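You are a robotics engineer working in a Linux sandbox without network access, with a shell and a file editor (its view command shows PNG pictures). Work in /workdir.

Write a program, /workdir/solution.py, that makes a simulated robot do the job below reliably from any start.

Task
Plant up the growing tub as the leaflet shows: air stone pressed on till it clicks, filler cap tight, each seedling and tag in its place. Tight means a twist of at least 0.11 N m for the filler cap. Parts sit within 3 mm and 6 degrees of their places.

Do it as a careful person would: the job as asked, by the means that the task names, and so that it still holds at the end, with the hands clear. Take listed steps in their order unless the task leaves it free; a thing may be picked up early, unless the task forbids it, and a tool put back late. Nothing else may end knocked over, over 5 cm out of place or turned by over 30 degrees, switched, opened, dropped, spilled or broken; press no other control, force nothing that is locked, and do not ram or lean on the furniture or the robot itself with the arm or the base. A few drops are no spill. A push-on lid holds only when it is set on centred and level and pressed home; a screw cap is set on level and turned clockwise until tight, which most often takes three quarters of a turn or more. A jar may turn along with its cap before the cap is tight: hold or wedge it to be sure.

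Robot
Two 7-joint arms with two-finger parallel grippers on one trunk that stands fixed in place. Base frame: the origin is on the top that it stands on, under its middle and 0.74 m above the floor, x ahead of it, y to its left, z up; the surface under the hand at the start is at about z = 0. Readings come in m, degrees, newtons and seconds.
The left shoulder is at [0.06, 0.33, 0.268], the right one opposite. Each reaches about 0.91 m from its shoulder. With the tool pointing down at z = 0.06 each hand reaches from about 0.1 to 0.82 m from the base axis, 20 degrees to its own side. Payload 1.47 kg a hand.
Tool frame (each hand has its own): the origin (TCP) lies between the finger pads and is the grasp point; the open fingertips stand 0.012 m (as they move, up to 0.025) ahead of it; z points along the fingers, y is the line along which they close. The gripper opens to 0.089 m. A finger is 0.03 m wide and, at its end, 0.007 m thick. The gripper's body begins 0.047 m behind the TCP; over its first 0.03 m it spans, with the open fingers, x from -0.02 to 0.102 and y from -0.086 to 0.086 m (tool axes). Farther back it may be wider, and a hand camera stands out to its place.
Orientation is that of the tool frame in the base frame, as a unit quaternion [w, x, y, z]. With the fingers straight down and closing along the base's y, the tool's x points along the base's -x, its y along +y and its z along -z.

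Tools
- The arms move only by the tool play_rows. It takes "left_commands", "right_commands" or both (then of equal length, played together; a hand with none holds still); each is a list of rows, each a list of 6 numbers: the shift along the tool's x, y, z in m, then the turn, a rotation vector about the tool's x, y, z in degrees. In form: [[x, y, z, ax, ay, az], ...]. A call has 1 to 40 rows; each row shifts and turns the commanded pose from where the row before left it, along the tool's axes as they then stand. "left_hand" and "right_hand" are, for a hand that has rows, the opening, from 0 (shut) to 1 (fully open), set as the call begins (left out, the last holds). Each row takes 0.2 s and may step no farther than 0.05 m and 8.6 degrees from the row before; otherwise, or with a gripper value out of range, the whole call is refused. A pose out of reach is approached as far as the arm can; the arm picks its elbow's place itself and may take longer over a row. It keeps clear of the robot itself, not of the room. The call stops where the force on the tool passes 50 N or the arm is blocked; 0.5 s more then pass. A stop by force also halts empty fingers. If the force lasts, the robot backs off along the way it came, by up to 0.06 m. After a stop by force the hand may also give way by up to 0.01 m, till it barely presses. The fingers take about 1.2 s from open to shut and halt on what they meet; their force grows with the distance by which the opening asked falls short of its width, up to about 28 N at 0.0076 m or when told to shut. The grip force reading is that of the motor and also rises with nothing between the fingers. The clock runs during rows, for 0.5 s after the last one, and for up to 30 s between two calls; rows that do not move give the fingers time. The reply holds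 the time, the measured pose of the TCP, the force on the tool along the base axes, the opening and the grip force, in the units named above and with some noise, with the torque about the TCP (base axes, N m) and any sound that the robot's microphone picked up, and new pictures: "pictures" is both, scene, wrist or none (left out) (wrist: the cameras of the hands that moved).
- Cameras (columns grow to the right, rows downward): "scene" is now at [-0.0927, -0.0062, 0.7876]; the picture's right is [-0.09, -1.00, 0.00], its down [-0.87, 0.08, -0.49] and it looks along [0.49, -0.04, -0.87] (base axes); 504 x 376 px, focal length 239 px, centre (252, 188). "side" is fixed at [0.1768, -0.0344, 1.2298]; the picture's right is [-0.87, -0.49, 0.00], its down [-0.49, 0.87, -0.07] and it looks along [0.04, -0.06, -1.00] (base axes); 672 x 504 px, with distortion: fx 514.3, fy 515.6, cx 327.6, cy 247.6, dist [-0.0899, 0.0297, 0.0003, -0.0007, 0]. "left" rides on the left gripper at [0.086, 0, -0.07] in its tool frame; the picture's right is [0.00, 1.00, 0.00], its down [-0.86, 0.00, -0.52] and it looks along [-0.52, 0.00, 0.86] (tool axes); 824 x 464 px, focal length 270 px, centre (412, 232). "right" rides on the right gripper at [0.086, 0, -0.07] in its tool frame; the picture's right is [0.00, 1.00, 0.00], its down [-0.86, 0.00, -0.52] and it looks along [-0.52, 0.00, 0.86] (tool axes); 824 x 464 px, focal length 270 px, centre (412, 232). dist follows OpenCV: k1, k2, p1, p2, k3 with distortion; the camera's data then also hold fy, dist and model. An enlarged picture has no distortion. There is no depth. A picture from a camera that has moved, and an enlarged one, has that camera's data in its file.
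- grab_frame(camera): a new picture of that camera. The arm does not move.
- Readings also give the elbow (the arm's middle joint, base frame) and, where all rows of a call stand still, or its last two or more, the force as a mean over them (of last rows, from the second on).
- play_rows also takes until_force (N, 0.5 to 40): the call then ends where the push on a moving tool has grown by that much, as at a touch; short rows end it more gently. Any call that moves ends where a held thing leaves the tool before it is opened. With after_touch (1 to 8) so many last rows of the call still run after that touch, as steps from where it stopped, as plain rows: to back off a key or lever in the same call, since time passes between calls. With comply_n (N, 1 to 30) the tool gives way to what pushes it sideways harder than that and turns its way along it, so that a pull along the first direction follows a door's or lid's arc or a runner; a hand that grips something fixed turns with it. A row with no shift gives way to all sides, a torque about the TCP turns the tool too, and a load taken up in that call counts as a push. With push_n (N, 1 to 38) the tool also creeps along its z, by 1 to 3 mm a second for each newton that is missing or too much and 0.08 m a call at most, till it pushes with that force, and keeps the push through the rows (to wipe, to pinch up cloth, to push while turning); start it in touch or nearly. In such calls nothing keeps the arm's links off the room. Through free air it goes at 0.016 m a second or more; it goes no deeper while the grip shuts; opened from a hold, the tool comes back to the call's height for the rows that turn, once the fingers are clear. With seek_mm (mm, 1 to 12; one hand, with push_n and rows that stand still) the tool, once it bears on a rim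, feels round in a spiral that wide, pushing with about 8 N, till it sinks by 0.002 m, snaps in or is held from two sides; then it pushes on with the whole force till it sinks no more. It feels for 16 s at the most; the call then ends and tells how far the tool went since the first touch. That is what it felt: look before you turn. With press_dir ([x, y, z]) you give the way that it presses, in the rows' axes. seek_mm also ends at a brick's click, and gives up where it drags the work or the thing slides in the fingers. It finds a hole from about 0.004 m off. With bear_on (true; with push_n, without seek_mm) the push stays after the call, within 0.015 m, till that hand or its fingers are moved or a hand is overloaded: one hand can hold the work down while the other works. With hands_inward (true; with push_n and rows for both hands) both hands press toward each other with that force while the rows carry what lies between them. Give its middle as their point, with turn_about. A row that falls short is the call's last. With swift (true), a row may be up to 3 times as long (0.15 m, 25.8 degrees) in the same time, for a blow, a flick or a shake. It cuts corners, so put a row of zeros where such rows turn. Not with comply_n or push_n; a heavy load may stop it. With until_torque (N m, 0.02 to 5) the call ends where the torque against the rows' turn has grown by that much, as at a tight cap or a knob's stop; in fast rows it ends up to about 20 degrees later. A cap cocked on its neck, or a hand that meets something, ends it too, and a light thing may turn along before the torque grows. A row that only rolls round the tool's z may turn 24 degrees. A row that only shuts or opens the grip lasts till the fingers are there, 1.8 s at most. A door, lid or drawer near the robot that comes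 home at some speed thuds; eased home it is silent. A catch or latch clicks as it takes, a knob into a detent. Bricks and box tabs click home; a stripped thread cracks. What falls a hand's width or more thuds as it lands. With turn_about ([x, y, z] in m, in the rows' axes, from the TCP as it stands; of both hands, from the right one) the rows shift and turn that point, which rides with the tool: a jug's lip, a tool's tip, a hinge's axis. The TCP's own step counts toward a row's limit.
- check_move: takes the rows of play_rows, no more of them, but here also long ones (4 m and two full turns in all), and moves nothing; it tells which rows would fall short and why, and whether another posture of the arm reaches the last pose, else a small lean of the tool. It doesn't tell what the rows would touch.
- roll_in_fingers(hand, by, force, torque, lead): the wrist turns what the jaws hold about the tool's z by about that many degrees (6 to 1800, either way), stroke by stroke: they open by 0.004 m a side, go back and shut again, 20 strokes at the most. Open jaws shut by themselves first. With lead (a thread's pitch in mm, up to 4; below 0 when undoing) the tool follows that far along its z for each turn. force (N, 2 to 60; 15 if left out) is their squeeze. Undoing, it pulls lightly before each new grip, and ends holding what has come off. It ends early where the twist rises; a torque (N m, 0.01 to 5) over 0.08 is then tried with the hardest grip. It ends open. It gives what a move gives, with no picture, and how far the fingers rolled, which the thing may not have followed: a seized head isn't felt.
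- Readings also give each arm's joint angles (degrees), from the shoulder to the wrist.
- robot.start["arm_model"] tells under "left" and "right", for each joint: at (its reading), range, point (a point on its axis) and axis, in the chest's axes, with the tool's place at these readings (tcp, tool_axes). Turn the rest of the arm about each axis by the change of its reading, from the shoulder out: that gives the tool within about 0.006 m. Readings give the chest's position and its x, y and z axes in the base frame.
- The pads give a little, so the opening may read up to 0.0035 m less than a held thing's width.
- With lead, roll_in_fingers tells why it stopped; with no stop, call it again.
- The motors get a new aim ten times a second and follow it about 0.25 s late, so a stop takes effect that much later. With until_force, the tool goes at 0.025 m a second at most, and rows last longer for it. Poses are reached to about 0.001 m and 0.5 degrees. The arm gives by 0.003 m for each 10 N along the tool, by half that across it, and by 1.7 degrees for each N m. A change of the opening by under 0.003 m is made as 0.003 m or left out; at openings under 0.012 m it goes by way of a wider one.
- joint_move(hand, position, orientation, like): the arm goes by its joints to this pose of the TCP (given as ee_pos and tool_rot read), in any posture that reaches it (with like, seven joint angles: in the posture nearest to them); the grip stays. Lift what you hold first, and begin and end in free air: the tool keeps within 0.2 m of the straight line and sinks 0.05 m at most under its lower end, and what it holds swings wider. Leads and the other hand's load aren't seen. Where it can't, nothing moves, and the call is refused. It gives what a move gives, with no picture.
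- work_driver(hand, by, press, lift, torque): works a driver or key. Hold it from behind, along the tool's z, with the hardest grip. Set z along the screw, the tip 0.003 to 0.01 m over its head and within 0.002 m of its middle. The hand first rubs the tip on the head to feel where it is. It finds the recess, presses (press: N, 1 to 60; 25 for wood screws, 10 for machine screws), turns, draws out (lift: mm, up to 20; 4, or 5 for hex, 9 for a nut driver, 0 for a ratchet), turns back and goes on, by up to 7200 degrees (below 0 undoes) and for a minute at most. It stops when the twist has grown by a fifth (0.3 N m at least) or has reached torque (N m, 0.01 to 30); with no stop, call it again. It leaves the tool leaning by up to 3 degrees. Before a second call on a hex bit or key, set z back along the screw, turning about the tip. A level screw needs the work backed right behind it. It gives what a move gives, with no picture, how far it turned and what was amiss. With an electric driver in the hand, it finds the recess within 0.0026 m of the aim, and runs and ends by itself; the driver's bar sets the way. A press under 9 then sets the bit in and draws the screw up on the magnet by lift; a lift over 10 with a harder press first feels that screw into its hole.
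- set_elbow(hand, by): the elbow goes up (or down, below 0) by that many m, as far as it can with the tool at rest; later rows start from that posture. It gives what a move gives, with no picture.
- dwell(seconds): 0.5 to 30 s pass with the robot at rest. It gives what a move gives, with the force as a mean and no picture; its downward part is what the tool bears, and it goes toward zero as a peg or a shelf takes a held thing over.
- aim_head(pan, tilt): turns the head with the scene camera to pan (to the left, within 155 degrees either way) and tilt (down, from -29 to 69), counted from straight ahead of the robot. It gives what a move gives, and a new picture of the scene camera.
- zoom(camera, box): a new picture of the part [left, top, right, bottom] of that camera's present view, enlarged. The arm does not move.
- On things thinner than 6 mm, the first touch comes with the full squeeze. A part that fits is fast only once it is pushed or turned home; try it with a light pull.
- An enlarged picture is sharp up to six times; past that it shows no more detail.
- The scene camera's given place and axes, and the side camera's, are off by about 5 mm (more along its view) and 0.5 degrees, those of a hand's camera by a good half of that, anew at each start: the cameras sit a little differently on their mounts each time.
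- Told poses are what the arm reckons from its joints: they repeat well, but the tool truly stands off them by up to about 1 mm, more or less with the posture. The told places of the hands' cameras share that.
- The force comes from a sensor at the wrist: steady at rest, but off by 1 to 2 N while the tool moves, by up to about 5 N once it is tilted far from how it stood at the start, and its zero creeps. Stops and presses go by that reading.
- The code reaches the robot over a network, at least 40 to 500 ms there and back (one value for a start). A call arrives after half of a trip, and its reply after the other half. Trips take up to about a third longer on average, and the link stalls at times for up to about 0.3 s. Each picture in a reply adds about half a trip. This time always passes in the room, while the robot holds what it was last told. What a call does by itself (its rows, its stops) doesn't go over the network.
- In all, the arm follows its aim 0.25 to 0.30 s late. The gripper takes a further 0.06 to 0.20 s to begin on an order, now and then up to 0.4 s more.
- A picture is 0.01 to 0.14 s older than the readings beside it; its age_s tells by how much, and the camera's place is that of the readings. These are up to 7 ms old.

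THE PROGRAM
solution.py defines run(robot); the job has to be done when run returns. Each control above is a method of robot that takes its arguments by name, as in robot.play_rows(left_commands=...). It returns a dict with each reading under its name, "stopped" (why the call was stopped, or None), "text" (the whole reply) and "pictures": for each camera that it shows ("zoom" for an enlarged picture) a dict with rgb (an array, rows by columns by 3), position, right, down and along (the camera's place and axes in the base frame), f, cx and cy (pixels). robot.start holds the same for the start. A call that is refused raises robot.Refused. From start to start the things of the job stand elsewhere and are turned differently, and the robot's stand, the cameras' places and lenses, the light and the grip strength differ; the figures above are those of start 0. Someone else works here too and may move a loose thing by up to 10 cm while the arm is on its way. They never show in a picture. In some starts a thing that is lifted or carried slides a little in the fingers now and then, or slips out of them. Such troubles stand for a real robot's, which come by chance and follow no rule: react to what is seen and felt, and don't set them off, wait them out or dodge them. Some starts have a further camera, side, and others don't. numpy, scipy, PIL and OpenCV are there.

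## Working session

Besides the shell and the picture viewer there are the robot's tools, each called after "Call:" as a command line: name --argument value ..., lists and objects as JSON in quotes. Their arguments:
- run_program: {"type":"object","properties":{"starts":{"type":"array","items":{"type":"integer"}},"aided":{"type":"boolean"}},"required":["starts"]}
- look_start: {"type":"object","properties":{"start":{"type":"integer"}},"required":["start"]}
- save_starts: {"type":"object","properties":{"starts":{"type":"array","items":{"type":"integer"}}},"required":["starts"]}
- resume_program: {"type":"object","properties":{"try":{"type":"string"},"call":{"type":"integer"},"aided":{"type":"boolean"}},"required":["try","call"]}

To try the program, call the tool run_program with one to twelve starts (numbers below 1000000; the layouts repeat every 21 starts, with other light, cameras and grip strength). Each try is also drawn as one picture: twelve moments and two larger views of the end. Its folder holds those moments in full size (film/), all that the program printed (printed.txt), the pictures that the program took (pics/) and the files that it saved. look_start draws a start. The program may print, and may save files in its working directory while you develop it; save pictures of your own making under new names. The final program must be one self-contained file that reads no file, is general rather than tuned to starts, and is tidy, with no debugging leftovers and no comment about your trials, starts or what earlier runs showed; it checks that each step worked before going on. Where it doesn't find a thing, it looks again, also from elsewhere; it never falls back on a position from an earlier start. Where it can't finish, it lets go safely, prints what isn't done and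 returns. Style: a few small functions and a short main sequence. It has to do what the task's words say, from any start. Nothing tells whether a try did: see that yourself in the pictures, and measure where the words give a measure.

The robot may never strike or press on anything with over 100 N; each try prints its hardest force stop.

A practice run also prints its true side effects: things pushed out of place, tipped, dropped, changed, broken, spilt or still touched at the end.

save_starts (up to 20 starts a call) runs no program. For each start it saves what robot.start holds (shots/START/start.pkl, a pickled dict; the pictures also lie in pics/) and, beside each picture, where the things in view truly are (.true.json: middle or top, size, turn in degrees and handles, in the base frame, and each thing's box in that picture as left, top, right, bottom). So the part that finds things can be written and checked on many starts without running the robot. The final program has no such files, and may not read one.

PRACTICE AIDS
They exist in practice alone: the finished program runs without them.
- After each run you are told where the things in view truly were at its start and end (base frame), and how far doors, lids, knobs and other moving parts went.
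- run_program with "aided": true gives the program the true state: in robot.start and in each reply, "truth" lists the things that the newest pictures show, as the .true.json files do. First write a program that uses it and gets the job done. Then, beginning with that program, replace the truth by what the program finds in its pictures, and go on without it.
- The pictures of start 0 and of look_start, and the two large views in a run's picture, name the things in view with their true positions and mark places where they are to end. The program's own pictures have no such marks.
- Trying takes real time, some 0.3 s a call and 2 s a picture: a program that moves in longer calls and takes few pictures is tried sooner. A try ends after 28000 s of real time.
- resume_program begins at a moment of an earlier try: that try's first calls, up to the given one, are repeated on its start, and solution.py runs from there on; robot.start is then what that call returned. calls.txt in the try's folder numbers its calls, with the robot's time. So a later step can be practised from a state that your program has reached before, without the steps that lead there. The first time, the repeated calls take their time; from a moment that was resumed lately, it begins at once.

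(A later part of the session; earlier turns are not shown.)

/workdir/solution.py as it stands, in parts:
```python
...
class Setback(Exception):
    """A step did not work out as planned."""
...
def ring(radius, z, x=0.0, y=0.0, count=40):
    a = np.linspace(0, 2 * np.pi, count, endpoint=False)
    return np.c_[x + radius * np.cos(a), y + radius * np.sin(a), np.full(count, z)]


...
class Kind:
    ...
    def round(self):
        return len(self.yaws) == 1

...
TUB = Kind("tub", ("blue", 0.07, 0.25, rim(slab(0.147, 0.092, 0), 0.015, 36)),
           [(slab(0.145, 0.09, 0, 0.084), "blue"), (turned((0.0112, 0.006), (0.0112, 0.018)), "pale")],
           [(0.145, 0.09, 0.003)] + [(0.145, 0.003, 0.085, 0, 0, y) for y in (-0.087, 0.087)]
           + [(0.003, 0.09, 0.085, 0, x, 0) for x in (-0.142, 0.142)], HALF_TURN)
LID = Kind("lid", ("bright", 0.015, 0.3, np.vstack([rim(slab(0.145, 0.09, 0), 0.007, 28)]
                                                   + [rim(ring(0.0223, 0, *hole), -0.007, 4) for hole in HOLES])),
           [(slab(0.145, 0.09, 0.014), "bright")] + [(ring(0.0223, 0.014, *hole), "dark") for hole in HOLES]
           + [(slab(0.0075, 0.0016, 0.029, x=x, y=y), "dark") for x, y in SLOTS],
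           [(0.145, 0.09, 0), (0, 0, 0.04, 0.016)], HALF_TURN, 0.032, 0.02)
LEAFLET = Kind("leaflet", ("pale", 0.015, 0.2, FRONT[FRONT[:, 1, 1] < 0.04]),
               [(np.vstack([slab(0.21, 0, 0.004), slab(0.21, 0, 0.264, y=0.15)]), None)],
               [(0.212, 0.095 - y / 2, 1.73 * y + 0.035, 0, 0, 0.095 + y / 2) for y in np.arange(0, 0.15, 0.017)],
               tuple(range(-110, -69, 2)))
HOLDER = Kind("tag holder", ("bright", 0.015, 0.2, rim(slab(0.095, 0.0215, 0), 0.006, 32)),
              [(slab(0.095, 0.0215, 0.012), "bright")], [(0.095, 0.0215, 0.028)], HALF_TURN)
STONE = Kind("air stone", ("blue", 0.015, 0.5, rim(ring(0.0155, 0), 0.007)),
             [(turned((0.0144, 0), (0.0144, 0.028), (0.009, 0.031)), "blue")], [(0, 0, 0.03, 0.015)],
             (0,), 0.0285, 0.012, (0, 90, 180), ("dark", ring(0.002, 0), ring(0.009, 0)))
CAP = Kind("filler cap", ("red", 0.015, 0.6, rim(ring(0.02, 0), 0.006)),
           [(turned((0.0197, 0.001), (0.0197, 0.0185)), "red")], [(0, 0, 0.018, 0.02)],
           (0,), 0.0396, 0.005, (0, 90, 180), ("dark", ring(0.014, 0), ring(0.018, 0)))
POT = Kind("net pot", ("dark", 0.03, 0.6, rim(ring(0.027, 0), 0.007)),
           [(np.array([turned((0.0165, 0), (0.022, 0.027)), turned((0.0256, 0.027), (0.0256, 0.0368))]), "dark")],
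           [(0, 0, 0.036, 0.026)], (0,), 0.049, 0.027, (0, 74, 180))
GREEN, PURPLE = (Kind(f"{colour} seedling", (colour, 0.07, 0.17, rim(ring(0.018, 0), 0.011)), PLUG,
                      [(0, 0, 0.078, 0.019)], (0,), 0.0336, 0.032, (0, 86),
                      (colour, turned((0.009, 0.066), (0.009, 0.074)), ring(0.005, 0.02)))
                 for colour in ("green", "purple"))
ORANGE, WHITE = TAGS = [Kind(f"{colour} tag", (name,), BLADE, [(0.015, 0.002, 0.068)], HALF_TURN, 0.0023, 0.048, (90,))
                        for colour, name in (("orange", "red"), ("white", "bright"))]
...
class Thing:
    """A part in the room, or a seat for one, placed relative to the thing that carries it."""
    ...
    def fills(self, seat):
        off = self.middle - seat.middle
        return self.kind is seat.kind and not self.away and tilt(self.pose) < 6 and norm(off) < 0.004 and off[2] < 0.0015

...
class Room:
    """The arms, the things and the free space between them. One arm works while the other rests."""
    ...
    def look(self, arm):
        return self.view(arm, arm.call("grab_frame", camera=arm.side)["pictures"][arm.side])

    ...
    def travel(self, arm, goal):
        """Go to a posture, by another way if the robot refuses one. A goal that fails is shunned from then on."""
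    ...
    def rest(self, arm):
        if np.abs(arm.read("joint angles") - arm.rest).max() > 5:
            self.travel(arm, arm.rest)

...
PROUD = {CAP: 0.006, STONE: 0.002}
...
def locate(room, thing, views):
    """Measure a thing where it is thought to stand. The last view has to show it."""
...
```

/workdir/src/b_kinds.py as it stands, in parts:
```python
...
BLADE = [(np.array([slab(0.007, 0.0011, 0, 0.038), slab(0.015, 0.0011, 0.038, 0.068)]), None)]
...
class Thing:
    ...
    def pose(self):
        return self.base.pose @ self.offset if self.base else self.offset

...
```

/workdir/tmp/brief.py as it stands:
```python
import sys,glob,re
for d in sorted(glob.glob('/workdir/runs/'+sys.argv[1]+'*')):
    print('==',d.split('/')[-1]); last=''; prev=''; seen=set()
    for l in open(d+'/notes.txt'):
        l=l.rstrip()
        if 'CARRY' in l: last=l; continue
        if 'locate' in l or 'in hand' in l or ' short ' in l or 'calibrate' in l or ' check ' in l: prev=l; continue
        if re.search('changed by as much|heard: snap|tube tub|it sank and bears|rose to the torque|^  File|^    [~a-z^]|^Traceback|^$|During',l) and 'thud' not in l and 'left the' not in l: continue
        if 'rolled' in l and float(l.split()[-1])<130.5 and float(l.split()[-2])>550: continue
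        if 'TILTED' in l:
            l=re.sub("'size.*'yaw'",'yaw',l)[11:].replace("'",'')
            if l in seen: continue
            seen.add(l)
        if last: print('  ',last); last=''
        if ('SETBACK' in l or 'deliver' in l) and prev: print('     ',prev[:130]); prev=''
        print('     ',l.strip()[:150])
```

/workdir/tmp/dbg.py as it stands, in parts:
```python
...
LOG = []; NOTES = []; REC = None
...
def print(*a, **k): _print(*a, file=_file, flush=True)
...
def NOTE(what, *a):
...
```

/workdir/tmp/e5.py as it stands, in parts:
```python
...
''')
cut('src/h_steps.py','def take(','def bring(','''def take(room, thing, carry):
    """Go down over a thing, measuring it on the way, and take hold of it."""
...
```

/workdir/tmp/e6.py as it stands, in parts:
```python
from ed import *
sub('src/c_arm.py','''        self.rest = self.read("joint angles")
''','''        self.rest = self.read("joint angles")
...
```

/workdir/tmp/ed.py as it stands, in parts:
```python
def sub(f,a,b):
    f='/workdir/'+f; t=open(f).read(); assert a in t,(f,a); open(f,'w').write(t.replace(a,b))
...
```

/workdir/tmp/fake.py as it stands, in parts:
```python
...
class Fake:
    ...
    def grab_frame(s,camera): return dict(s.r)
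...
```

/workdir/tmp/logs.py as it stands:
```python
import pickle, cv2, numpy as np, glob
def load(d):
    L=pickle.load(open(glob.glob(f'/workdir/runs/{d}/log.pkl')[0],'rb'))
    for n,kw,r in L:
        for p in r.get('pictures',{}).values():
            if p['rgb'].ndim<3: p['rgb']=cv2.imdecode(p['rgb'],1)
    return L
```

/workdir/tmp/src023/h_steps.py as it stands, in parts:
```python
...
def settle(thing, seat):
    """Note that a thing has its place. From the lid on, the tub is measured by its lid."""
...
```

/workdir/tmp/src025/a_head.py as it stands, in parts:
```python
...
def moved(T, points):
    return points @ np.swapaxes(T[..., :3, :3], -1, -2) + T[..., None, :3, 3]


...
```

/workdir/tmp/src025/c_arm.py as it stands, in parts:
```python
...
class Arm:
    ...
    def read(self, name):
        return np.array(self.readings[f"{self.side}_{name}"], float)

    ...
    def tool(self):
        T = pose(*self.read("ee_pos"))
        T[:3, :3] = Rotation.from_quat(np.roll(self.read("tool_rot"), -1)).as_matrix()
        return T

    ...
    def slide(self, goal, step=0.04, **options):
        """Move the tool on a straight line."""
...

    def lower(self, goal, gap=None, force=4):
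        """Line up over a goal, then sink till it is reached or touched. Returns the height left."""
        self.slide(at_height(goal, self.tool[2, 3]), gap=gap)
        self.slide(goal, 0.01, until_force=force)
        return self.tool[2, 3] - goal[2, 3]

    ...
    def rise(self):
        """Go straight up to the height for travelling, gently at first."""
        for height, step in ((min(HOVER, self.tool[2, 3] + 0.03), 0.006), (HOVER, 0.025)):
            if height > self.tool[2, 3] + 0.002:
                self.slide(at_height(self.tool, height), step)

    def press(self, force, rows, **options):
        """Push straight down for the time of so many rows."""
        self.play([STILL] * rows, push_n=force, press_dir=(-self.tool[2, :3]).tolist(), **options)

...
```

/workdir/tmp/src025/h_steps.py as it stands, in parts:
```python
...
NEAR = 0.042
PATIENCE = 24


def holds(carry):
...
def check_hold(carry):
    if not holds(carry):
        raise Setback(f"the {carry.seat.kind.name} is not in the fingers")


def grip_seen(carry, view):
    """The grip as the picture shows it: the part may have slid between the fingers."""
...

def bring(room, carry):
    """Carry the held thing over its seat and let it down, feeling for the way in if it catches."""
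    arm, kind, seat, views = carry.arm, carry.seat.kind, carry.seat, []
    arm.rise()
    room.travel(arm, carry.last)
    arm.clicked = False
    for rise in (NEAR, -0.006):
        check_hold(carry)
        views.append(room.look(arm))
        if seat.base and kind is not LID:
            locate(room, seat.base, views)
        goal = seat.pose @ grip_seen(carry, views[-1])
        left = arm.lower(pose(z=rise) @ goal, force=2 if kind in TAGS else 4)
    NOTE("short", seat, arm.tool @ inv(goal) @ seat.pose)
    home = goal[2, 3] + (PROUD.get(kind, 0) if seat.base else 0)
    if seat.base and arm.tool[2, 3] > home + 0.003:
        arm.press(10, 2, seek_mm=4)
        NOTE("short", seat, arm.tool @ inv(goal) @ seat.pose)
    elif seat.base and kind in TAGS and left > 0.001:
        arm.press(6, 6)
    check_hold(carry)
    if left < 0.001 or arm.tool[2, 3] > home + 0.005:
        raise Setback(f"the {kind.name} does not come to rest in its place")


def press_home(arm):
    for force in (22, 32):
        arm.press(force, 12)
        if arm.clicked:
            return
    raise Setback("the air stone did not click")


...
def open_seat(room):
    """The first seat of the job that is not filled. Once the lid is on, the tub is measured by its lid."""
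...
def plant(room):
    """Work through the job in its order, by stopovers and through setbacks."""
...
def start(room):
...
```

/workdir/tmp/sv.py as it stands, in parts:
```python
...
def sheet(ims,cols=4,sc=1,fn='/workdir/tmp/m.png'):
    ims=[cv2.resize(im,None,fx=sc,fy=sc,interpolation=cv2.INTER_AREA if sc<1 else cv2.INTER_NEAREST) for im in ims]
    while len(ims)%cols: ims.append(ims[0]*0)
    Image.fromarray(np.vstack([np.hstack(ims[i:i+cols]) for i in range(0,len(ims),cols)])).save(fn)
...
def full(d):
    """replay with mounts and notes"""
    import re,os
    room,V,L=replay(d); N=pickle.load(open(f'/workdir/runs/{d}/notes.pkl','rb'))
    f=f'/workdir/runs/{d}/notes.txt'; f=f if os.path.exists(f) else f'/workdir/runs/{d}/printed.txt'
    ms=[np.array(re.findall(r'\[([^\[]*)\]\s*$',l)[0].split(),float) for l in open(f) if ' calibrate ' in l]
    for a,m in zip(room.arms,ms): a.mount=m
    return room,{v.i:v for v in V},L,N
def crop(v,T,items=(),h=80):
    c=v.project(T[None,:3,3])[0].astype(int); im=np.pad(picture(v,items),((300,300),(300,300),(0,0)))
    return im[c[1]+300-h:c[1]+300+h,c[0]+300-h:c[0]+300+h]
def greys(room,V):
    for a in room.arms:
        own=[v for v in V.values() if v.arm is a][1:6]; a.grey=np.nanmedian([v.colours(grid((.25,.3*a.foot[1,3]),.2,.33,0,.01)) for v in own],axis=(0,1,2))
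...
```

Call:
run_program --starts '[54,57,60]' --aided true

```text
start 54: the program ran to its end; ended at 1294 s after 682 calls; force stops 0; side effects: none; picture: runs/026_start54/film.png
truly, at the start (base frame, m): growing tub middle [0.278, -0.286, 0.043], turned 85.0 degrees; tub lid middle [0.479, 0.06, 0.02], turned 155.0 degrees; net pot middle [0.422, -0.49, 0.018], turned 28.0 degrees; green basil seedling middle [0.461, -0.41, 0.039], turned 61.0 degrees; control tag middle [0.416, -0.68, 0.046], turned -82.0 degrees; net pot middle [0.274, -0.508, 0.018], turned -11.0 degrees; green basil seedling middle [0.161, -0.675, 0.039], turned -160.0 degrees; experiment tag middle [0.403, -0.585, 0.046], turned -82.0 degrees; net pot middle [0.15, -0.493, 0.018], turned 95.0 degrees; purple basil seedling middle [0.325, -0.691, 0.039], turned 145.0 degrees; control tag middle [0.41, -0.633, 0.046], turned -82.0 degrees; net pot middle [0.544, -0.706, 0.018], turned 38.0 degrees; purple basil seedling middle [0.437, -0.241, 0.039], turned -172.0 degrees; experiment tag middle [0.423, -0.728, 0.046], turned -82.0 degrees; air stone middle [0.201, -0.089, 0.015], turned 20.0 degrees; filler cap middle [0.103, 0.017, 0.009], turned -92.0 degrees
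truly, at the end (base frame, m): growing tub middle [0.275, -0.293, 0.043], turned 86.0 degrees; tub lid middle [0.282, -0.293, 0.095], turned 86.0 degrees; net pot middle [0.422, -0.49, 0.018], turned 28.0 degrees; green basil seedling middle [0.461, -0.41, 0.039], turned 61.0 degrees; control tag middle [0.416, -0.681, 0.046], turned -82.0 degrees; net pot middle [0.274, -0.508, 0.018], turned -11.0 degrees; green basil seedling middle [0.161, -0.675, 0.039], turned -160.0 degrees; experiment tag middle [0.246, -0.168, 0.123], turned 86.0 degrees; net pot middle [0.15, -0.493, 0.018], turned 95.0 degrees; purple basil seedling middle [0.32, -0.689, 0.039], turned 145.0 degrees; control tag middle [0.374, -0.651, 0.01], turned -51.0 degrees; net pot middle [0.544, -0.706, 0.018], turned 38.0 degrees; purple basil seedling middle [0.437, -0.241, 0.039], turned -172.0 degrees; experiment tag middle [0.332, -0.175, 0.123], turned 86.0 degrees; air stone middle [0.201, -0.089, 0.015], turned 20.0 degrees; filler cap middle [0.103, 0.017, 0.009], turned -92.0 degrees
calls 683 t 1293.8 real 1617

start 57: the program ran to its end; ended at 871 s after 459 calls; force stops 0; side effects: none; picture: runs/026_start57/film.png
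truly, at the start (base frame, m): growing tub middle [0.288, -0.039, 0.043], turned -70.0 degrees; tub lid middle [0.401, 0.395, 0.02], turned 175.0 degrees; net pot middle [0.221, -0.425, 0.018], turned -104.0 degrees; green basil seedling middle [0.034, -0.191, 0.039], turned 109.0 degrees; control tag middle [0.473, -0.362, 0.046], turned -79.0 degrees; net pot middle [0.313, -0.347, 0.018], turned 4.0 degrees; green basil seedling middle [0.245, -0.336, 0.039], turned -37.0 degrees; experiment tag middle [0.455, -0.268, 0.046], turned -79.0 degrees; net pot middle [0.089, -0.488, 0.018], turned -76.0 degrees; purple basil seedling middle [0.582, -0.352, 0.039], turned -136.0 degrees; control tag middle [0.464, -0.315, 0.046], turned -79.0 degrees; net pot middle [0.347, -0.475, 0.018], turned 8.0 degrees; purple basil seedling middle [0.306, -0.264, 0.039], turned -29.0 degrees; experiment tag middle [0.482, -0.409, 0.046], turned -79.0 degrees; air stone middle [0.204, 0.234, 0.015], turned 77.0 degrees; filler cap middle [0.358, 0.229, 0.009], turned -87.0 degrees
truly, at the end (base frame, m): growing tub middle [0.284, -0.045, 0.043], turned -69.0 degrees; tub lid middle [0.276, -0.047, 0.095], turned 111.0 degrees; net pot middle [0.221, -0.425, 0.018], turned -104.0 degrees; green basil seedling middle [0.034, -0.191, 0.039], turned 109.0 degrees; control tag middle [0.19, 0.05, 0.123], turned -68.0 degrees; net pot middle [0.313, -0.347, 0.018], turned 4.0 degrees; green basil seedling middle [0.245, -0.336, 0.039], turned -37.0 degrees; experiment tag middle [0.363, -0.144, 0.123], turned 111.0 degrees; net pot middle [0.089, -0.488, 0.018], turned -76.0 degrees; purple basil seedling middle [0.582, -0.352, 0.039], turned -136.0 degrees; control tag middle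 [0.27, 0.081, 0.123], turned 111.0 degrees; net pot middle [0.347, -0.475, 0.018], turned 8.0 degrees; purple basil seedling middle [0.306, -0.264, 0.039], turned -29.0 degrees; experiment tag middle [0.279, -0.177, 0.123], turned 111.0 degrees; air stone middle [0.204, 0.234, 0.015], turned 77.0 degrees; filler cap middle [0.358, 0.229, 0.009], turned -87.0 degrees
calls 460 t None real 1116

start 60: the program ran to its end; ended at 727 s after 403 calls; force stops 0; side effects: none; picture: runs/026_start60/film.png
truly, at the start (base frame, m): growing tub middle [0.317, 0.083, 0.043], turned -90.0 degrees; tub lid middle [0.347, 0.461, 0.02], turned 4.0 degrees; net pot middle [0.549, -0.204, 0.018], turned 38.0 degrees; green basil seedling middle [0.137, -0.033, 0.039], turned 158.0 degrees; control tag middle [0.446, -0.308, 0.046], turned -86.0 degrees; net pot middle [0.337, -0.142, 0.018], turned -176.0 degrees; green basil seedling middle [0.245, -0.401, 0.039], turned -72.0 degrees; experiment tag middle [0.438, -0.213, 0.046], turned -86.0 degrees; net pot middle [0.087, -0.156, 0.018], turned -49.0 degrees; purple basil seedling middle [0.469, -0.069, 0.039], turned 46.0 degrees; control tag middle [0.442, -0.26, 0.046], turned -86.0 degrees; net pot middle [0.176, -0.182, 0.018], turned 26.0 degrees; purple basil seedling middle [0.633, -0.167, 0.039], turned -21.0 degrees; experiment tag middle [0.449, -0.356, 0.046], turned -86.0 degrees; air stone middle [0.465, 0.25, 0.015], turned 77.0 degrees; filler cap middle [0.186, 0.302, 0.009], turned -75.0 degrees
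truly, at the end (base frame, m): growing tub middle [0.317, 0.082, 0.043], turned -91.0 degrees; tub lid middle [0.309, 0.083, 0.095], turned -91.0 degrees; net pot middle [0.549, -0.204, 0.018], turned 38.0 degrees; green basil seedling middle [0.137, -0.033, 0.039], turned 158.0 degrees; control tag middle [0.265, 0.206, 0.123], turned 89.0 degrees; net pot middle [0.337, -0.142, 0.018], turned -176.0 degrees; green basil seedling middle [0.245, -0.401, 0.039], turned -72.0 degrees; experiment tag middle [0.348, -0.039, 0.123], turned -91.0 degrees; net pot middle [0.087, -0.156, 0.018], turned -49.0 degrees; purple basil seedling middle [0.469, -0.069, 0.039], turned 46.0 degrees; control tag middle [0.353, 0.204, 0.123], turned -91.0 degrees; net pot middle [0.176, -0.182, 0.018], turned 26.0 degrees; purple basil seedling middle [0.633, -0.167, 0.039], turned -21.0 degrees; experiment tag middle [0.265, -0.038, 0.123], turned 90.0 degrees; air stone middle [0.465, 0.25, 0.015], turned 77.0 degrees; filler cap middle [0.186, 0.302, 0.009], turned -75.0 degrees
calls 404 t None real 978
```

```bash
cd /workdir; grep -h "TRY" runs/026_start57/notes.txt runs/026_start60/notes.txt | cut -c1-150; python3 tmp/brief.py 026 | grep -v TRY | cut -c1-170
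```

```text
TRY 0 0 touch [ 0.4 -0.8 14.7] [0.1 0.8 0.5] press [ 0.6 -0.8 14.2] [-0.1  2.3  3.5] lid moved [0.  0.3] tilt 0 37.8
TRY 0.7 0 touch [0.3 0.2 7. ] [-0.2  0.2  0. ] press [ 0.1 -0.2 -0.3] [-0.9  1.4  4.5] lid moved [0.4 0.1] tilt 0 38.3
TRY -0.7 0 touch [-0.  -0.4 13.9] [0.2 0.5 0.3] press [-0.3 -0.2 -0.3] [0.1 0.3 0.4] lid moved [ 0.  -0.2] tilt 0 38.3
TRY 1.4 0 touch [ 1.  -0.2 14. ] [0.2 0.7 0.1] press [ 0.9 -0.8 10.5] [-2.8  1.8  4.3] lid moved [-0.1 -0.2] tilt 1 37.9
TRY -1.4 0 touch [-1.  -0.3 14.6] [0.1 0.6 0.3] press [-1.1 -0.5 14.1] [0.3 2.2 4.3] lid moved [0.  0.3] tilt 0 37.7
TRY 2.1 0 touch [ 1.1 -0.3 11.9] [-0.3  0.4  0.4] press [ 1.2 -0.5 10.8] [-3.   1.   4.4] lid moved [ 0.1 -0.2] tilt 1 38.3
TRY -2.1 0 touch [-2.2 -0.1 -0.3] [0.1 0.4 1. ] press [-1.9 -0.2 -0.4] [-0.7 -0.2  2.8] lid moved [-1.3 -0.1] tilt 1 37.7
TRY 3 0 touch [ 3.3 -0.  14.4] [0.  0.3 0.8] press [ 3.2 -0.4 14.2] [-0.3  1.9  4.7] lid moved [ 0.2 -0.2] tilt 0 37.5
TRY -3 0 touch [-2.4 -0.6 14.6] [0.3 0.3 0.4] press [-2.2 -0.1  7.6] [2.5 1.4 0.2] lid moved [-0.8  0.3] tilt 0 38.3
TRY 0 0 touch [-0.1 -0.5 10.5] [0.2 0.5 0.3] press [ 0.1 -0.3 -0.1] [-0.   1.1  4.5] lid moved [0.8 0.1] tilt 0 37.9
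TRY 0 1 touch [ 0.6  0.7 11.2] [0.2 0.6 0.6] press [ 0.3  0.6 -0.2] [-0.5  1.8  5. ] lid moved [0.9 0.6] tilt 0 37.9
TRY 0 -1 touch [-0.3 -1.1 11.1] [-0.3  0.3  0.7] press [-0.3 -0.1  2.6] [-1.7  0.2  0.4] lid moved [ 0.2 -0.6] tilt 0 38.5
TRY 0 2 touch [-0.2  1.5 14.7] [0.5 0.4 0.5] press [-0.4  1.4  4.5] [-0.6 -0.4  0.6] lid moved [-0.   0.8] tilt 0 38.3
TRY 0 -2 touch [-0.4 -1.8 15.6] [0.3 0.4 0.4] press [ 0.  -1.9 14.5] [0.  1.8 4.7] lid moved [ 0.2 -0.6] tilt 0 38.0
TRY 0 3 touch [ 0.1  2.7 16.2] [0.5 0.3 1. ] press [ 0.5  2.7 15.9] [-0.3  0.   3. ] lid moved [-0.1 -0.4] tilt 0 38.7
TRY 0 -3 touch [ 0.3 -2.8 16.1] [0.4 0.2 1. ] press [ 0.3 -3.7 15.8] [1.4 0.6 4.4] lid moved [-0.2  0.3] tilt 0 38.2
TRY 0 0 touch [-0.1 -0.1 14.3] [0.3 0.4 0.7] press [-0.3  0.   2.1] [0.3 0.2 0.5] lid moved [ 1.3 -0.4] tilt 1 37.9
TRY 0.7 0 touch [ 1.1 -0.2 14.5] [0.4 0.6 0.8] press [ 0.1 -0.3 10.4] [-1.6  0.6  2.9] lid moved [1.  0.1] tilt 0 38.0
TRY -0.7 0 touch [-0.9 -0.1 11.3] [-0.3  0.2  0.8] press [-1.7 -0.1  6.8] [-2.3  0.3  1.5] lid moved [-0.2  0.1] tilt 0 38.3
TRY 1.4 0 touch [ 0.6 -0.1 12.6] [-0.3  0.2  0.8] press [ 0.7 -0.6 12.1] [-3.1  0.8  4.8] lid moved [ 0.1 -0.3] tilt 0 38.0
TRY -1.4 0 touch [-1.8 -0.2 14.5] [0.1 0.6 0.6] press [-1.6  0.   4.2] [0.2 0.1 0.7] lid moved [-0.1  0.3] tilt 0 37.9
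TRY 2.1 0 touch [ 2.  -0.3 14.6] [0.2 0.3 1. ] press [ 2.  -0.5 14.4] [-0.5  1.   3.4] lid moved [0.1 0. ] tilt 0 38.0
TRY -2.1 0 touch [-1.6 -0.3  0. ] [0.5 0.1 1.3] press [-1.7 -0.7 -0.1] [0.4 0.4 3.6] lid moved [-0.1 -0.1] tilt 0 38.3
TRY 3 0 touch [ 2.7  0.2 15.1] [-0.   0.4  0.8] press [ 2.5 -0.2 14.7] [-1.   0.6  3.7] lid moved [ 0.3 -0. ] tilt 0 37.9
TRY -3 0 touch [-2.6 -0.4 -0.1] [0.3 0.5 1. ] press [-2.5 -0.4 -0.1] [-0.2  1.2  3.2] lid moved [-0.6 -0.2] tilt 0 38.1
TRY 0 0 touch [-0.3  0.2 -0.2] [-0.4 -0.1  0.9] press [-0.2  0.4 -0.2] [-0.1 -0.6  3.3] lid moved [0.1 0. ] tilt 0 38.0
TRY 0 1 touch [-0.2  0.6 14.8] [-0.4 -0.2  0.4] press [0.2 0.7 1. ] [-0.2 -0.2  0.6] lid moved [ 0.3 -0. ] tilt 0 38.4
TRY 0 -1 touch [ 0.6 -0.4 -0.3] [-0.3 -0.2  0.5] press [ 0.4 -0.6 -0.3] [ 0.5 -0.6  5.1] lid moved [ 0.8 -0.8] tilt 0 37.7
TRY 0 2 touch [ 0.2  2.  15.7] [-0.4 -0.   0.8] press [-0.6  2.3 14.8] [ 0.2 -1.6  3.8] lid moved [-0.3  0.5] tilt 0 38.0
TRY 0 -2 touch [ 0.4 -1.6 15.7] [-0.1  0.3  0.7] press [ 0.5 -1.9 11.7] [-0.1 -0.4 -0.1] lid moved [ 0.1 -1.5] tilt 1 38.1
TRY 0 3 touch [ 0.1  3.3 15.8] [-0.4 -0.2  0.9] press [ 0.   3.5 15.8] [-0.7 -0.6  4.3] lid moved [ 0.1 -0.1] tilt 0 37.6
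TRY 0 -3 touch [-0.7 -2.5 15.9] [-0.2 -0.2  1.5] press [-0.3 -2.7 15.7] [-0.7 -0.2  3. ] lid moved [-0.1  0.3] tilt 1 38.0
TRY 0 0 touch [-0.2  0.4 -0.2] [ 0.1 -0.8  0.4] press [-0.3  0.6 -0.3] [ 0.  -0.6  3.3] lid moved [0.4 0.2] tilt 0 37.7
TRY 0.7 0 touch [ 0.6 -0.1  0. ] [-0.3 -0.8  0.2] press [ 0.3  0.2 -0.1] [ 0.  -0.9  3.4] lid moved [-0.1 -0.2] tilt 0 38.4
TRY -0.7 0 touch [-1.   0.5 -0.1] [-0.1 -0.6  0.2] press [-1.   0.6 -0.2] [ 0.  -0.9  3.5] lid moved [-0.4  0.4] tilt 0 38.2
TRY 1.4 0 touch [ 1.4 -0.8 -0.1] [-0.2 -0.6  0.4] press [ 0.9  0.  -0.3] [ 0.5 -1.2  4.8] lid moved [ 0.4 -0.6] tilt 0 37.7
TRY -1.4 0 touch [-1.   0.3 -0.2] [-0.1 -0.6  0.3] press [-1.2  0.8 -0.3] [ 0.  -0.9  2.7] lid moved [-0.5  0.3] tilt 0 39.9
TRY 2.1 0 touch [ 1.4 -0.3 10.5] [-1.  -0.7 -0.5] press [1.6 0.1 1.5] [-0.7 -1.2  4.1] lid moved [ 0.5 -0.7] tilt 0 39.8
TRY -2.1 0 touch [-1.6 -0.3 12.5] [ 0.1 -0.9 -0.6] press [-2.4  0.   1.6] [ 1.  -1.8  4.6] lid moved [-1.7 -0.5] tilt 0 39.6
TRY 3 0 touch [2.5 0.2 1.8] [-0.2 -0.4  0. ] press [2.3 0.4 1.8] [-0.4 -0.9  3.4] lid moved [1.9 0.3] tilt 1 39.6
TRY -3 0 touch [-2.6  0.3  1.8] [-0.1 -0.5 -0.2] press [-2.6  1.1  1.5] [ 1.2 -1.7  4. ] lid moved [-1.9  0.2] tilt 0 40.2
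TRY 0 0 touch [ 0.3  0.  -0.2] [0.2 0.6 0.4] press [ 1.  -0.4 -0.3] [-1.5  1.4  6.3] lid moved [-0.3 -0.1] tilt 0 38.3
TRY 0 1 touch [-0.1  0.5 -0.4] [-0.3  0.7  0.3] press [ 0.4  0.2 -0.5] [-0.3  0.8  3.7] lid moved [-0.3  0.5] tilt 1 38.4
TRY 0 -1 touch [ 0.4 -0.9 -0.3] [-0.1  0.3  0. ] press [ 0.5 -1.2 -0.4] [-0.4  1.   5.2] lid moved [-0.5 -0.5] tilt 0 38.4
TRY 0 2 touch [-0.4  1.3 14.5] [ 0.3 -0.2  0.4] press [-0.1  1.3  0.1] [ 0.4  0.  -0.2] lid moved [-0.8  0.5] tilt 0 37.7
TRY 0 -2 touch [ 0.2 -1.3 15. ] [ 0.1  1.1 -0.3] press [ 0.2 -1.8  6.5] [ 0.4  0.5 -0.5] lid moved [ 0.1 -1.5] tilt 0 38.2
TRY 0 3 touch [ 0.3  2.3 15.3] [-0.   0.3  0. ] press [0.2 2.6 3.4] [ 0.8 -1.3 -0.1] lid moved [-0.2  1.6] tilt 0 37.4
TRY 0 -3 touch [ 0.6 -3.5 15.6] [-0.1  0.6  0.1] press [ 0.6 -3.4 15.5] [0.3 0.5 3.2] lid moved [0.1 0.1] tilt 0 37.8
TRY 0 0 touch [-0.5  0.2 -0.4] [ 0. -1.  0.] press [-0.7  0.2 -0.4] [-0.2 -0.7  3.7] lid moved [ 0.  -0.2] tilt 0 37.6
TRY 0.7 0 touch [ 0.3  0.4 -0.4] [-0.1 -1.   0.5] press [-0.2  0.7 -0.4] [ 0.9 -1.4  4.2] lid moved [ 0.3 -0.1] tilt 0 37.6
TRY -0.7 0 touch [-1.3  0.3 10.5] [ 0.  -0.8 -0.1] press [-1.2  0.3 -0.3] [-0.2 -0.5  3.1] lid moved [-0.9  0. ] tilt 0 38.1
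TRY 1.4 0 touch [ 0.3 -0.  -0.2] [-0.1 -0.5  0.4] press [ 0.3  0.2 -0.2] [-0.6 -1.   2.5] lid moved [0.7 0. ] tilt 0 37.6
TRY -1.4 0 touch [-1.6  0.3 -0.2] [ 0.3 -0.4  0.5] press [-1.7  0.6 -0.3] [ 1.9 -1.4  4.9] lid moved [-0.6  0.2] tilt 0 37.7
TRY 2.1 0 touch [ 1.1 -0.3 10.2] [-1.6 -0.7  0. ] press [ 0.7 -0.  -0.3] [-0.7 -0.7  4.5] lid moved [ 1.4 -0.1] tilt 0 38.4
TRY -2.1 0 touch [-2.2 -0.3 10.6] [ 0.  -0.6 -0.2] press [-2.5  0.  -0.5] [ 1.9 -1.5  5.1] lid moved [-1.4  0.1] tilt 0 37.4
TRY 3 0 touch [ 2.1  0.2 12.1] [-1.1 -0.3  0.3] press [ 1.3 -0.1  6.2] [-3.2  0.1  1. ] lid moved [2.3 0.5] tilt 0 37.9
TRY -3 0 touch [-3.3  0.2 12.1] [ 0.  -0.6  0. ] press [-3.1  1.3 -0.5] [ 2.7 -1.2  4.1] lid moved [-2.6 -0.5] tilt 0 37.9
TRY 0 0 touch [0.3 0.1 0.1] [1.  0.9 1.2] press [0.6 0.  0.1] [0.1 1.2 4. ] lid moved [-0.2 -0.2] tilt 0 42.0
TRY 0 1 touch [0.1 0.9 0. ] [0.9 1.  1.1] press [0.4 0.7 0. ] [0.3 1.4 4.1] lid moved [0.1 0.4] tilt 0 42.7
TRY 0 -1 touch [-0.1 -0.8  0. ] [0.9 1.5 0.8] press [ 0.4 -1.   0. ] [0.9 1.  3.4] lid moved [ 0.  -0.3] tilt 0 42.4
TRY 0 2 touch [-0.   1.2  0. ] [0.9 1.  0.9] press [0.3 1.  0. ] [0.1 1.4 3.8] lid moved [-0.1  0.3] tilt 0 42.7
TRY 0 -2 touch [ 0.7 -2.1 15.9] [0.9 1.3 1.2] press [ 0.8 -2.1 15.9] [1.  1.  3.4] lid moved [-0.2  0.2] tilt 0 42.5
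TRY 0 3 touch [-0.1  3.1 15.8] [0.8 1.1 1. ] press [ 0.2  2.9 15.8] [-0.   1.4  3.7] lid moved [-0.1 -0.2] tilt 0 42.3
TRY 0 -3 touch [ 0.3 -3.7 16.3] [0.6 0.8 1.2] press [ 0.4 -3.8 16.2] [-0.1  1.   3.9] lid moved [0.3 0.1] tilt 0 42.2
== 026_start54
   [112] CARRY orange tag right 0.0 -> 0.0 lean 0.0 0.0 13.86 26.0
   [190] CARRY orange tag right 0.0 -> 0.0 lean 0.0 0.0 13.76 26.0
   [258] CARRY white tag right 0.0 -> 0.0 lean 0.0 0.0 13.33 26.0
      [378] t=678.9 play_rows None ['heard: thud']
      [379] t=679.6 joint_move the held thing left the tool; the commanded p []
      [339] in hand white tag d=[-0. -0. -0.] -0.0/0.2 ERR=[-0.   0.   4.9] tilt 0 yaw -0.3 [0.7805]
      SETBACK the white tag does not come to rest in its place
      [421] identify white tag d=[  -5.9    3.8 -157.9] 31.2/105.9 ERR=[ 0.  -0.1  0.4] tilt 105 yaw -0.1 0.85 6
      [442] identify white tag d=[  -6.2    3.5 -157.9] 31.1/106.2 ERR=[-0.2 -0.4  0.3] tilt 105 yaw -0.2 0.9 6
   [442] CARRY white tag right 106.17 -> 0.0 lean 24.0 82.17 -22.09 26.0
      [449] locate white tag d=[-3.   9.1  0. ] -4.5/106.2 ERR=[12.9  0.8  0.3] tilt 105 yaw 14.1 [0.3558 0.5288]
      SETBACK something is in the way of the right hand
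      [494] identify white tag d=[-7.3 -6.8  0.2] 4.0/106.3 ERR=[-0.2 -0.2  0.4] tilt 105 yaw -0.4 0.87 6
   [494] CARRY white tag right 106.27 -> 0.0 lean 24.0 82.27 -30.48 26.0
      [501] locate white tag d=[0.8 6.8 0. ] -0.0/106.3 ERR=[ 5.5 10.5  0.4] tilt 105 yaw 11.1 [0.4327 0.4423]
      SETBACK something is in the way of the right hand
      [547] identify white tag d=[ -1.1 -15.4  -0.2] 1.9/106.1 ERR=[-0.1 -0.3  0.4] tilt 105 yaw 0.2 0.85 6
   [547] CARRY white tag right 106.09 -> 0.0 lean 36.02 70.09 -32.85 26.0
      [554] locate white tag d=[ 0.6 -0.4  0. ] 0.4/106.1 ERR=[-9.7  3.   0.4] tilt 105 yaw -0.9 [0.5865 0.5577]
      SETBACK something is in the way of the right hand
      [600] identify white tag d=[ 8.8 -2.9  0.2] -1.2/106.6 ERR=[-0.3 -0.4  0.3] tilt 105 yaw 0.6 0.88 6
      SETBACK no arm can take the white tag to its place
      [641] identify white tag d=[ 0.3  0.1 -0.2] 2.2/106.1 ERR=[-0.3 -0.2  0.4] tilt 105 yaw -0.3 0.86 6
      SETBACK no arm can take the white tag to its place
      [682] identify white tag d=[ 0.1 -0.   0. ] -0.9/106.1 ERR=[-0.2 -0.2  0.4] tilt 105 yaw -0.1 0.87 6
      SETBACK no arm can take the white tag to its place
      ~~~~^^^^^
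      <run_path>.Setback: the white tag could not be put in its place
== 026_start57
   [113] CARRY orange tag right 0.0 -> 0.0 lean 0.0 0.0 13.35 26.0
   [192] CARRY orange tag right 0.0 -> 0.0 lean 0.0 0.0 13.51 26.0
      [203] t=383.2 play_rows the held thing left the tool; the commanded p []
      [199] locate tag holder d=[ 0.2 -0.8  0. ] 0.0/0.0 [0.8824 0.9036]
      SETBACK something slipped out of the right hand
      [245] identify orange tag d=[ -0.8   3.1 -30.2] 0.1/0.0 ERR=[-0.6  0.5  0. ] tilt 0 yaw -0.4 0.81 6 tag holder
   [245] CARRY orange tag right 0.0 -> 0.0 lean 0.0 0.0 13.51 26.0
   [313] CARRY white tag right 0.0 -> 0.0 lean 0.0 0.0 13.46 26.0
   [391] CARRY white tag right 0.0 -> 0.0 lean 0.0 0.0 12.8 26.0
== 026_start60
   [110] CARRY orange tag right 0.0 -> 0.0 lean 0.0 0.0 13.51 26.0
   [189] CARRY orange tag right 0.0 -> 0.0 lean 0.0 0.0 13.47 26.0
   [257] CARRY white tag right 0.0 -> 0.0 lean 0.0 0.0 13.45 26.0
   [335] CARRY white tag right 0.0 -> 0.0 lean 24.0 24.0 9.6 26.0
```

```bash
cd /workdir/tmp; grep -v TRY ../runs/026_start54/notes.txt | sed -n '/^\[339\]/,/^\[501\]/p' | cut -c1-170;  cat > v54.py <<'E'
from sv import *
room,V,L,N=full('026_start54'); greys(room,V)
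ims=[]
for i,w,n,P,T in N:
    if w=='identify' and i==442:
        ims+=[crop(V[j],pose(*moved(T,np.array([[0,0,.034]]))[0]),[(BLADE,T)],100) for j in sorted(V) if 421<j<=442][-4:]
    if w=='locate' and n=='white tag' and i<520:
        ims+=[crop(V[i],pose(*moved(T,np.array([[0,0,.034]]))[0]),[(BLADE,T)],100)]
sheet(ims,4,2)
E
python3 v54.py
```

```text
[339] locate tag holder d=[0. 0. 0.] -0.0/0.0 [1. 1.]
[339] in hand white tag d=[-0. -0. -0.] -0.0/0.2 ERR=[-0.   0.   4.9] tilt 0 yaw -0.3 [0.7805]
     [343] t=630.0 play_rows the force on the tool changed by as much as w []
     [348] t=637.1 play_rows the force on the tool changed by as much as w []
     [353] t=644.5 play_rows the force on the tool changed by as much as w []
     [358] t=651.7 play_rows the force on the tool changed by as much as w []
     [363] t=658.1 play_rows the force on the tool changed by as much as w []
     [368] t=664.8 play_rows the force on the tool changed by as much as w []
     [373] t=671.2 play_rows the force on the tool changed by as much as w []
     [378] t=678.9 play_rows None ['heard: thud']
     [379] t=679.6 joint_move the held thing left the tool; the commanded p []
SETBACK the white tag does not come to rest in its place
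[421] identify white tag d=[  -5.9    3.8 -157.9] 31.2/105.9 ERR=[ 0.  -0.1  0.4] tilt 105 yaw -0.1 0.85 6 
[442] identify white tag d=[  -6.2    3.5 -157.9] 31.1/106.2 ERR=[-0.2 -0.4  0.3] tilt 105 yaw -0.2 0.9 6 
[442] CARRY white tag right 106.17 -> 0.0 lean 24.0 82.17 -22.09 26.0
[446] locate white tag d=[10.3 -2.2  0. ] 0.4/106.2 ERR=[ 9.6 -1.9  0.3] tilt 105 yaw -1.7 [0.5577]
[449] locate white tag d=[-3.   9.1  0. ] -4.5/106.2 ERR=[12.9  0.8  0.3] tilt 105 yaw 14.1 [0.3558 0.5288]
     [451] t=832.5 play_rows the force on the tool changed by as much as w []
SETBACK something is in the way of the right hand
[494] identify white tag d=[-7.3 -6.8  0.2] 4.0/106.3 ERR=[-0.2 -0.2  0.4] tilt 105 yaw -0.4 0.87 6 
[494] CARRY white tag right 106.27 -> 0.0 lean 24.0 82.27 -30.48 26.0
[498] locate white tag d=[0.4 8.7 0. ] -3.2/106.3 ERR=[4.7 3.8 0.4] tilt 105 yaw 11.0 [0.5769]
[501] locate white tag d=[0.8 6.8 0. ] -0.0/106.3 ERR=[ 5.5 10.5  0.4] tilt 105 yaw 11.1 [0.4327 0.4423]
```

View /workdir/tmp/m.png

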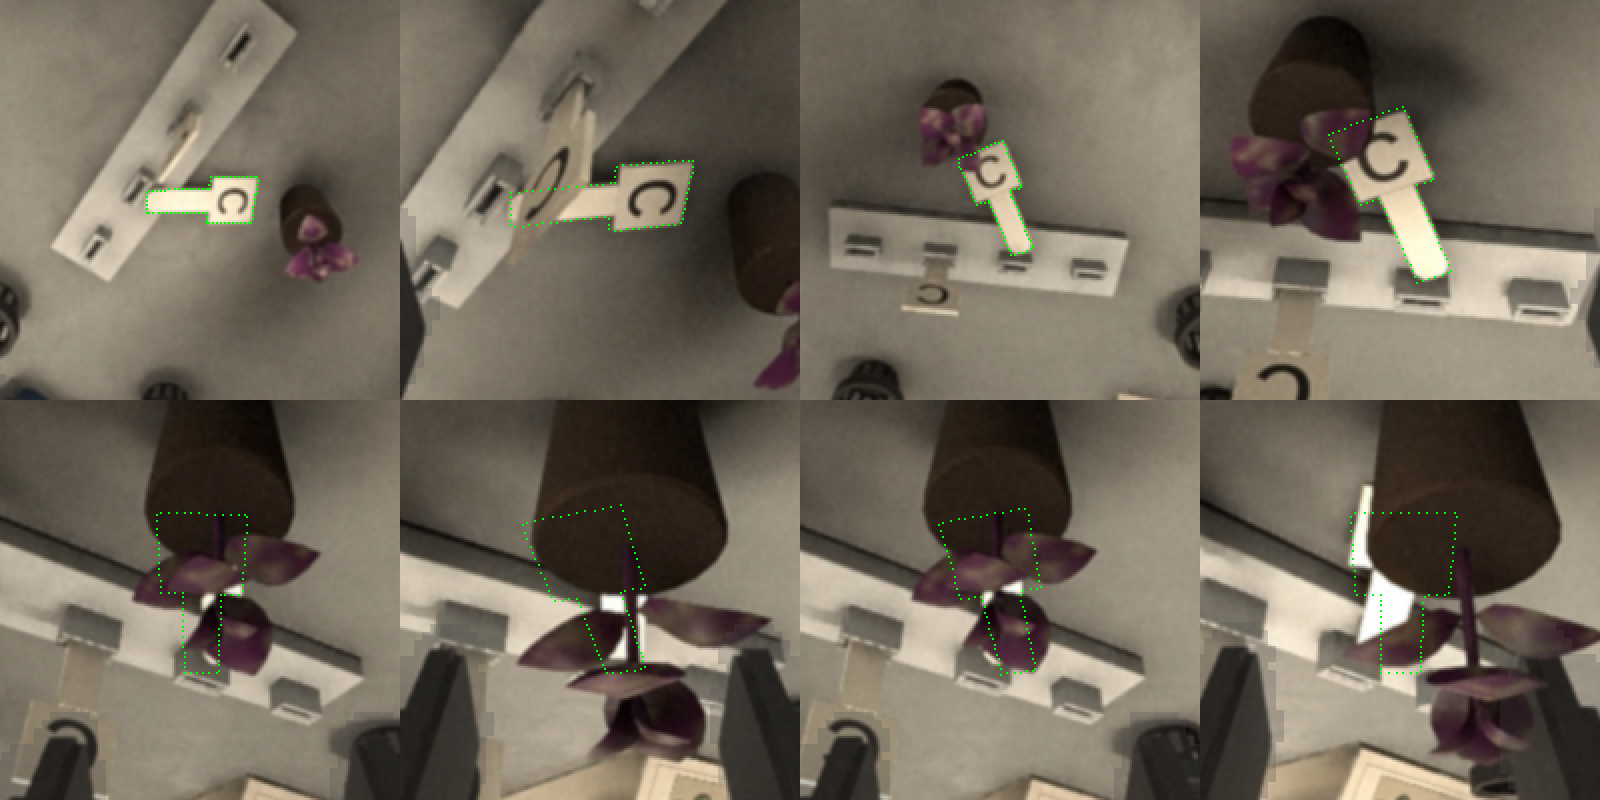

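```bash
cd /workdir; python3 - <<'E'
import sys; sys.path.insert(0,'tmp')
from ed import *
s=open('src/h_steps.py').read()
a=s.index('def bring('); b=s.index('def press_home')
s=s[:a]+'''def settle(arm, seat, grip):
    """Let a held thing down gently. Where it catches, press lightly, then try a little aside, and last feel round."""
    kind = seat.kind
    home = (seat.pose @ grip)[2, 3] + (0.009 if kind in TAGS or not seat.base else PROUD.get(kind, 0) + 0.003)
    for nudge in NUDGES:
        if arm.lower(pose(z=-0.006) @ seat.pose @ pose(*nudge) @ grip, force=2.5, step=0.00125) < 0.001:
            raise Setback(f"the {kind.name} finds nothing to rest on")
        NOTE("short", seat, arm.tool @ inv(grip))
        if seat.base and (kind in TAGS or arm.tool[2, 3] > home):
            arm.press(8, 12)
            NOTE("short", seat, arm.tool @ inv(grip))
        if arm.tool[2, 3] < home:
            return
        arm.slide(pose(z=0.005) @ arm.tool, 0.002)
    arm.press(10, 2, seek_mm=4)
    NOTE("short", seat, arm.tool @ inv(grip))
    if arm.tool[2, 3] > home + 0.002:
        raise Setback(f"the {kind.name} does not go into its place")


def bring(room, carry):
    """Carry the held thing over its seat, measure both, and set it in."""
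    arm, seat, views = carry.arm, carry.seat, []
    arm.rise()
    room.travel(arm, carry.last)
    for near in (False, True):
        check_hold(carry)
        views.append(room.look(arm))
        if seat.base and seat.kind is not LID:
            locate(room, seat.base, views)
        grip = grip_seen(carry, views[-1])
        if not near:
            arm.lower(pose(z=NEAR) @ seat.pose @ grip)
    arm.clicked = False
    settle(arm, seat, grip)
    check_hold(carry)


'''+s[b:]
s=s.replace('PATIENCE = 24\n','PATIENCE = 24\nNUDGES = [(0, 0), *ring(0.002, 0, count=6)[[0, 3, 1, 4, 2, 5]]]\n')
open('src/h_steps.py','w').write(s)
sub('src/c_arm.py','def lower(self, goal, gap=None, force=4):','def lower(self, goal, gap=None, force=4, step=0.01):')
sub('src/c_arm.py','self.slide(goal, 0.01, until_force=force)','self.slide(goal, step, until_force=force)')
E
cat >> tmp/dbg.py <<'E'
STATES = {}
_advance = advance
def advance(room, seat):
    ix = lambda t: None if t is None else room.things.index(t)
    enc = lambda ts: [(t.kind.name, t.offset.tolist(), ix(t.base), t.away) for t in ts]
    STATES[len(LOG) - 1] = dict(things=enc(room.things), job=enc(room.job), stands=enc(room.stands), end=float(room.end),
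        arms=[(a.mount.tolist(), a.grey.tolist(), a.rest.tolist(), [s.tolist() for s in a.snags]) for a in room.arms],
        model=REC.start["arm_model"], chest=list(REC.start["chest position"]))
    pickle.dump(STATES, open('states.pkl', 'wb'))
    return _advance(room, seat)
def restore(robot, S):
    import types
    robot.start = dict(robot.start, arm_model=S["model"], pictures={"right": None}); robot.start["chest position"] = S["chest"]
    g = globals(); g["bench_end"] = lambda v: S["end"]; view = Room.view; Room.view = lambda *a: None
    room = Room(robot); Room.view = view; room.explored = True
    K = {k.name: k for k in (TUB, LID, LEAFLET, HOLDER, CAP, STONE, GREEN, PURPLE, POT, ORANGE, WHITE)}
    for name in ("things", "job", "stands"):
        setattr(room, name, [Thing(K[n], np.array(o), None, away) for n, o, b, away in S[name]])
        for t, (_, _, b, _) in zip(getattr(room, name), S[name]): t.base = None if b is None else room.things[b]
    for a, (m, gr, r, sn) in zip(room.arms, S["arms"]): a.mount, a.grey, a.rest, a.snags = np.array(m), np.array(gr), np.array(r), [np.array(s) for s in sn]
    return room
E
cat > tmp/res.py <<'E'
# build a solution that resumes: res.py RUN CALL
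import sys,pickle,glob
S=pickle.load(open(f'/workdir/runs/{sys.argv[1]}/states.pkl','rb'))
if len(sys.argv)<3: print(sorted(S)); sys.exit()
s=''.join(open(f).read() for f in sorted(glob.glob('/workdir/src/*.py')))+open('/workdir/tmp/dbg.py').read()
s+=f'\nSTATE = {S[int(sys.argv[2])]!r}\n'+'''
def _run(robot):
    room = restore(robot, STATE)
    room.job = [j for k, j in enumerate(room.job) if any(t.fills(j) for t in room.things) or j is open_seat(room)] if ONE else room.job
    plant(room)
    REC.grab_frame(camera="scene")
'''+f'ONE = {len(sys.argv)<4}\n'
open('/workdir/solution.py','w').write(s)
E
cat src/*.py tmp/dbg.py tmp/probe_drop2.py > solution.py; python3 -m pyflakes solution.py 2>/dev/null | head; python3 -c "exec(open('solution.py').read())"
```

```text
(no output)
```

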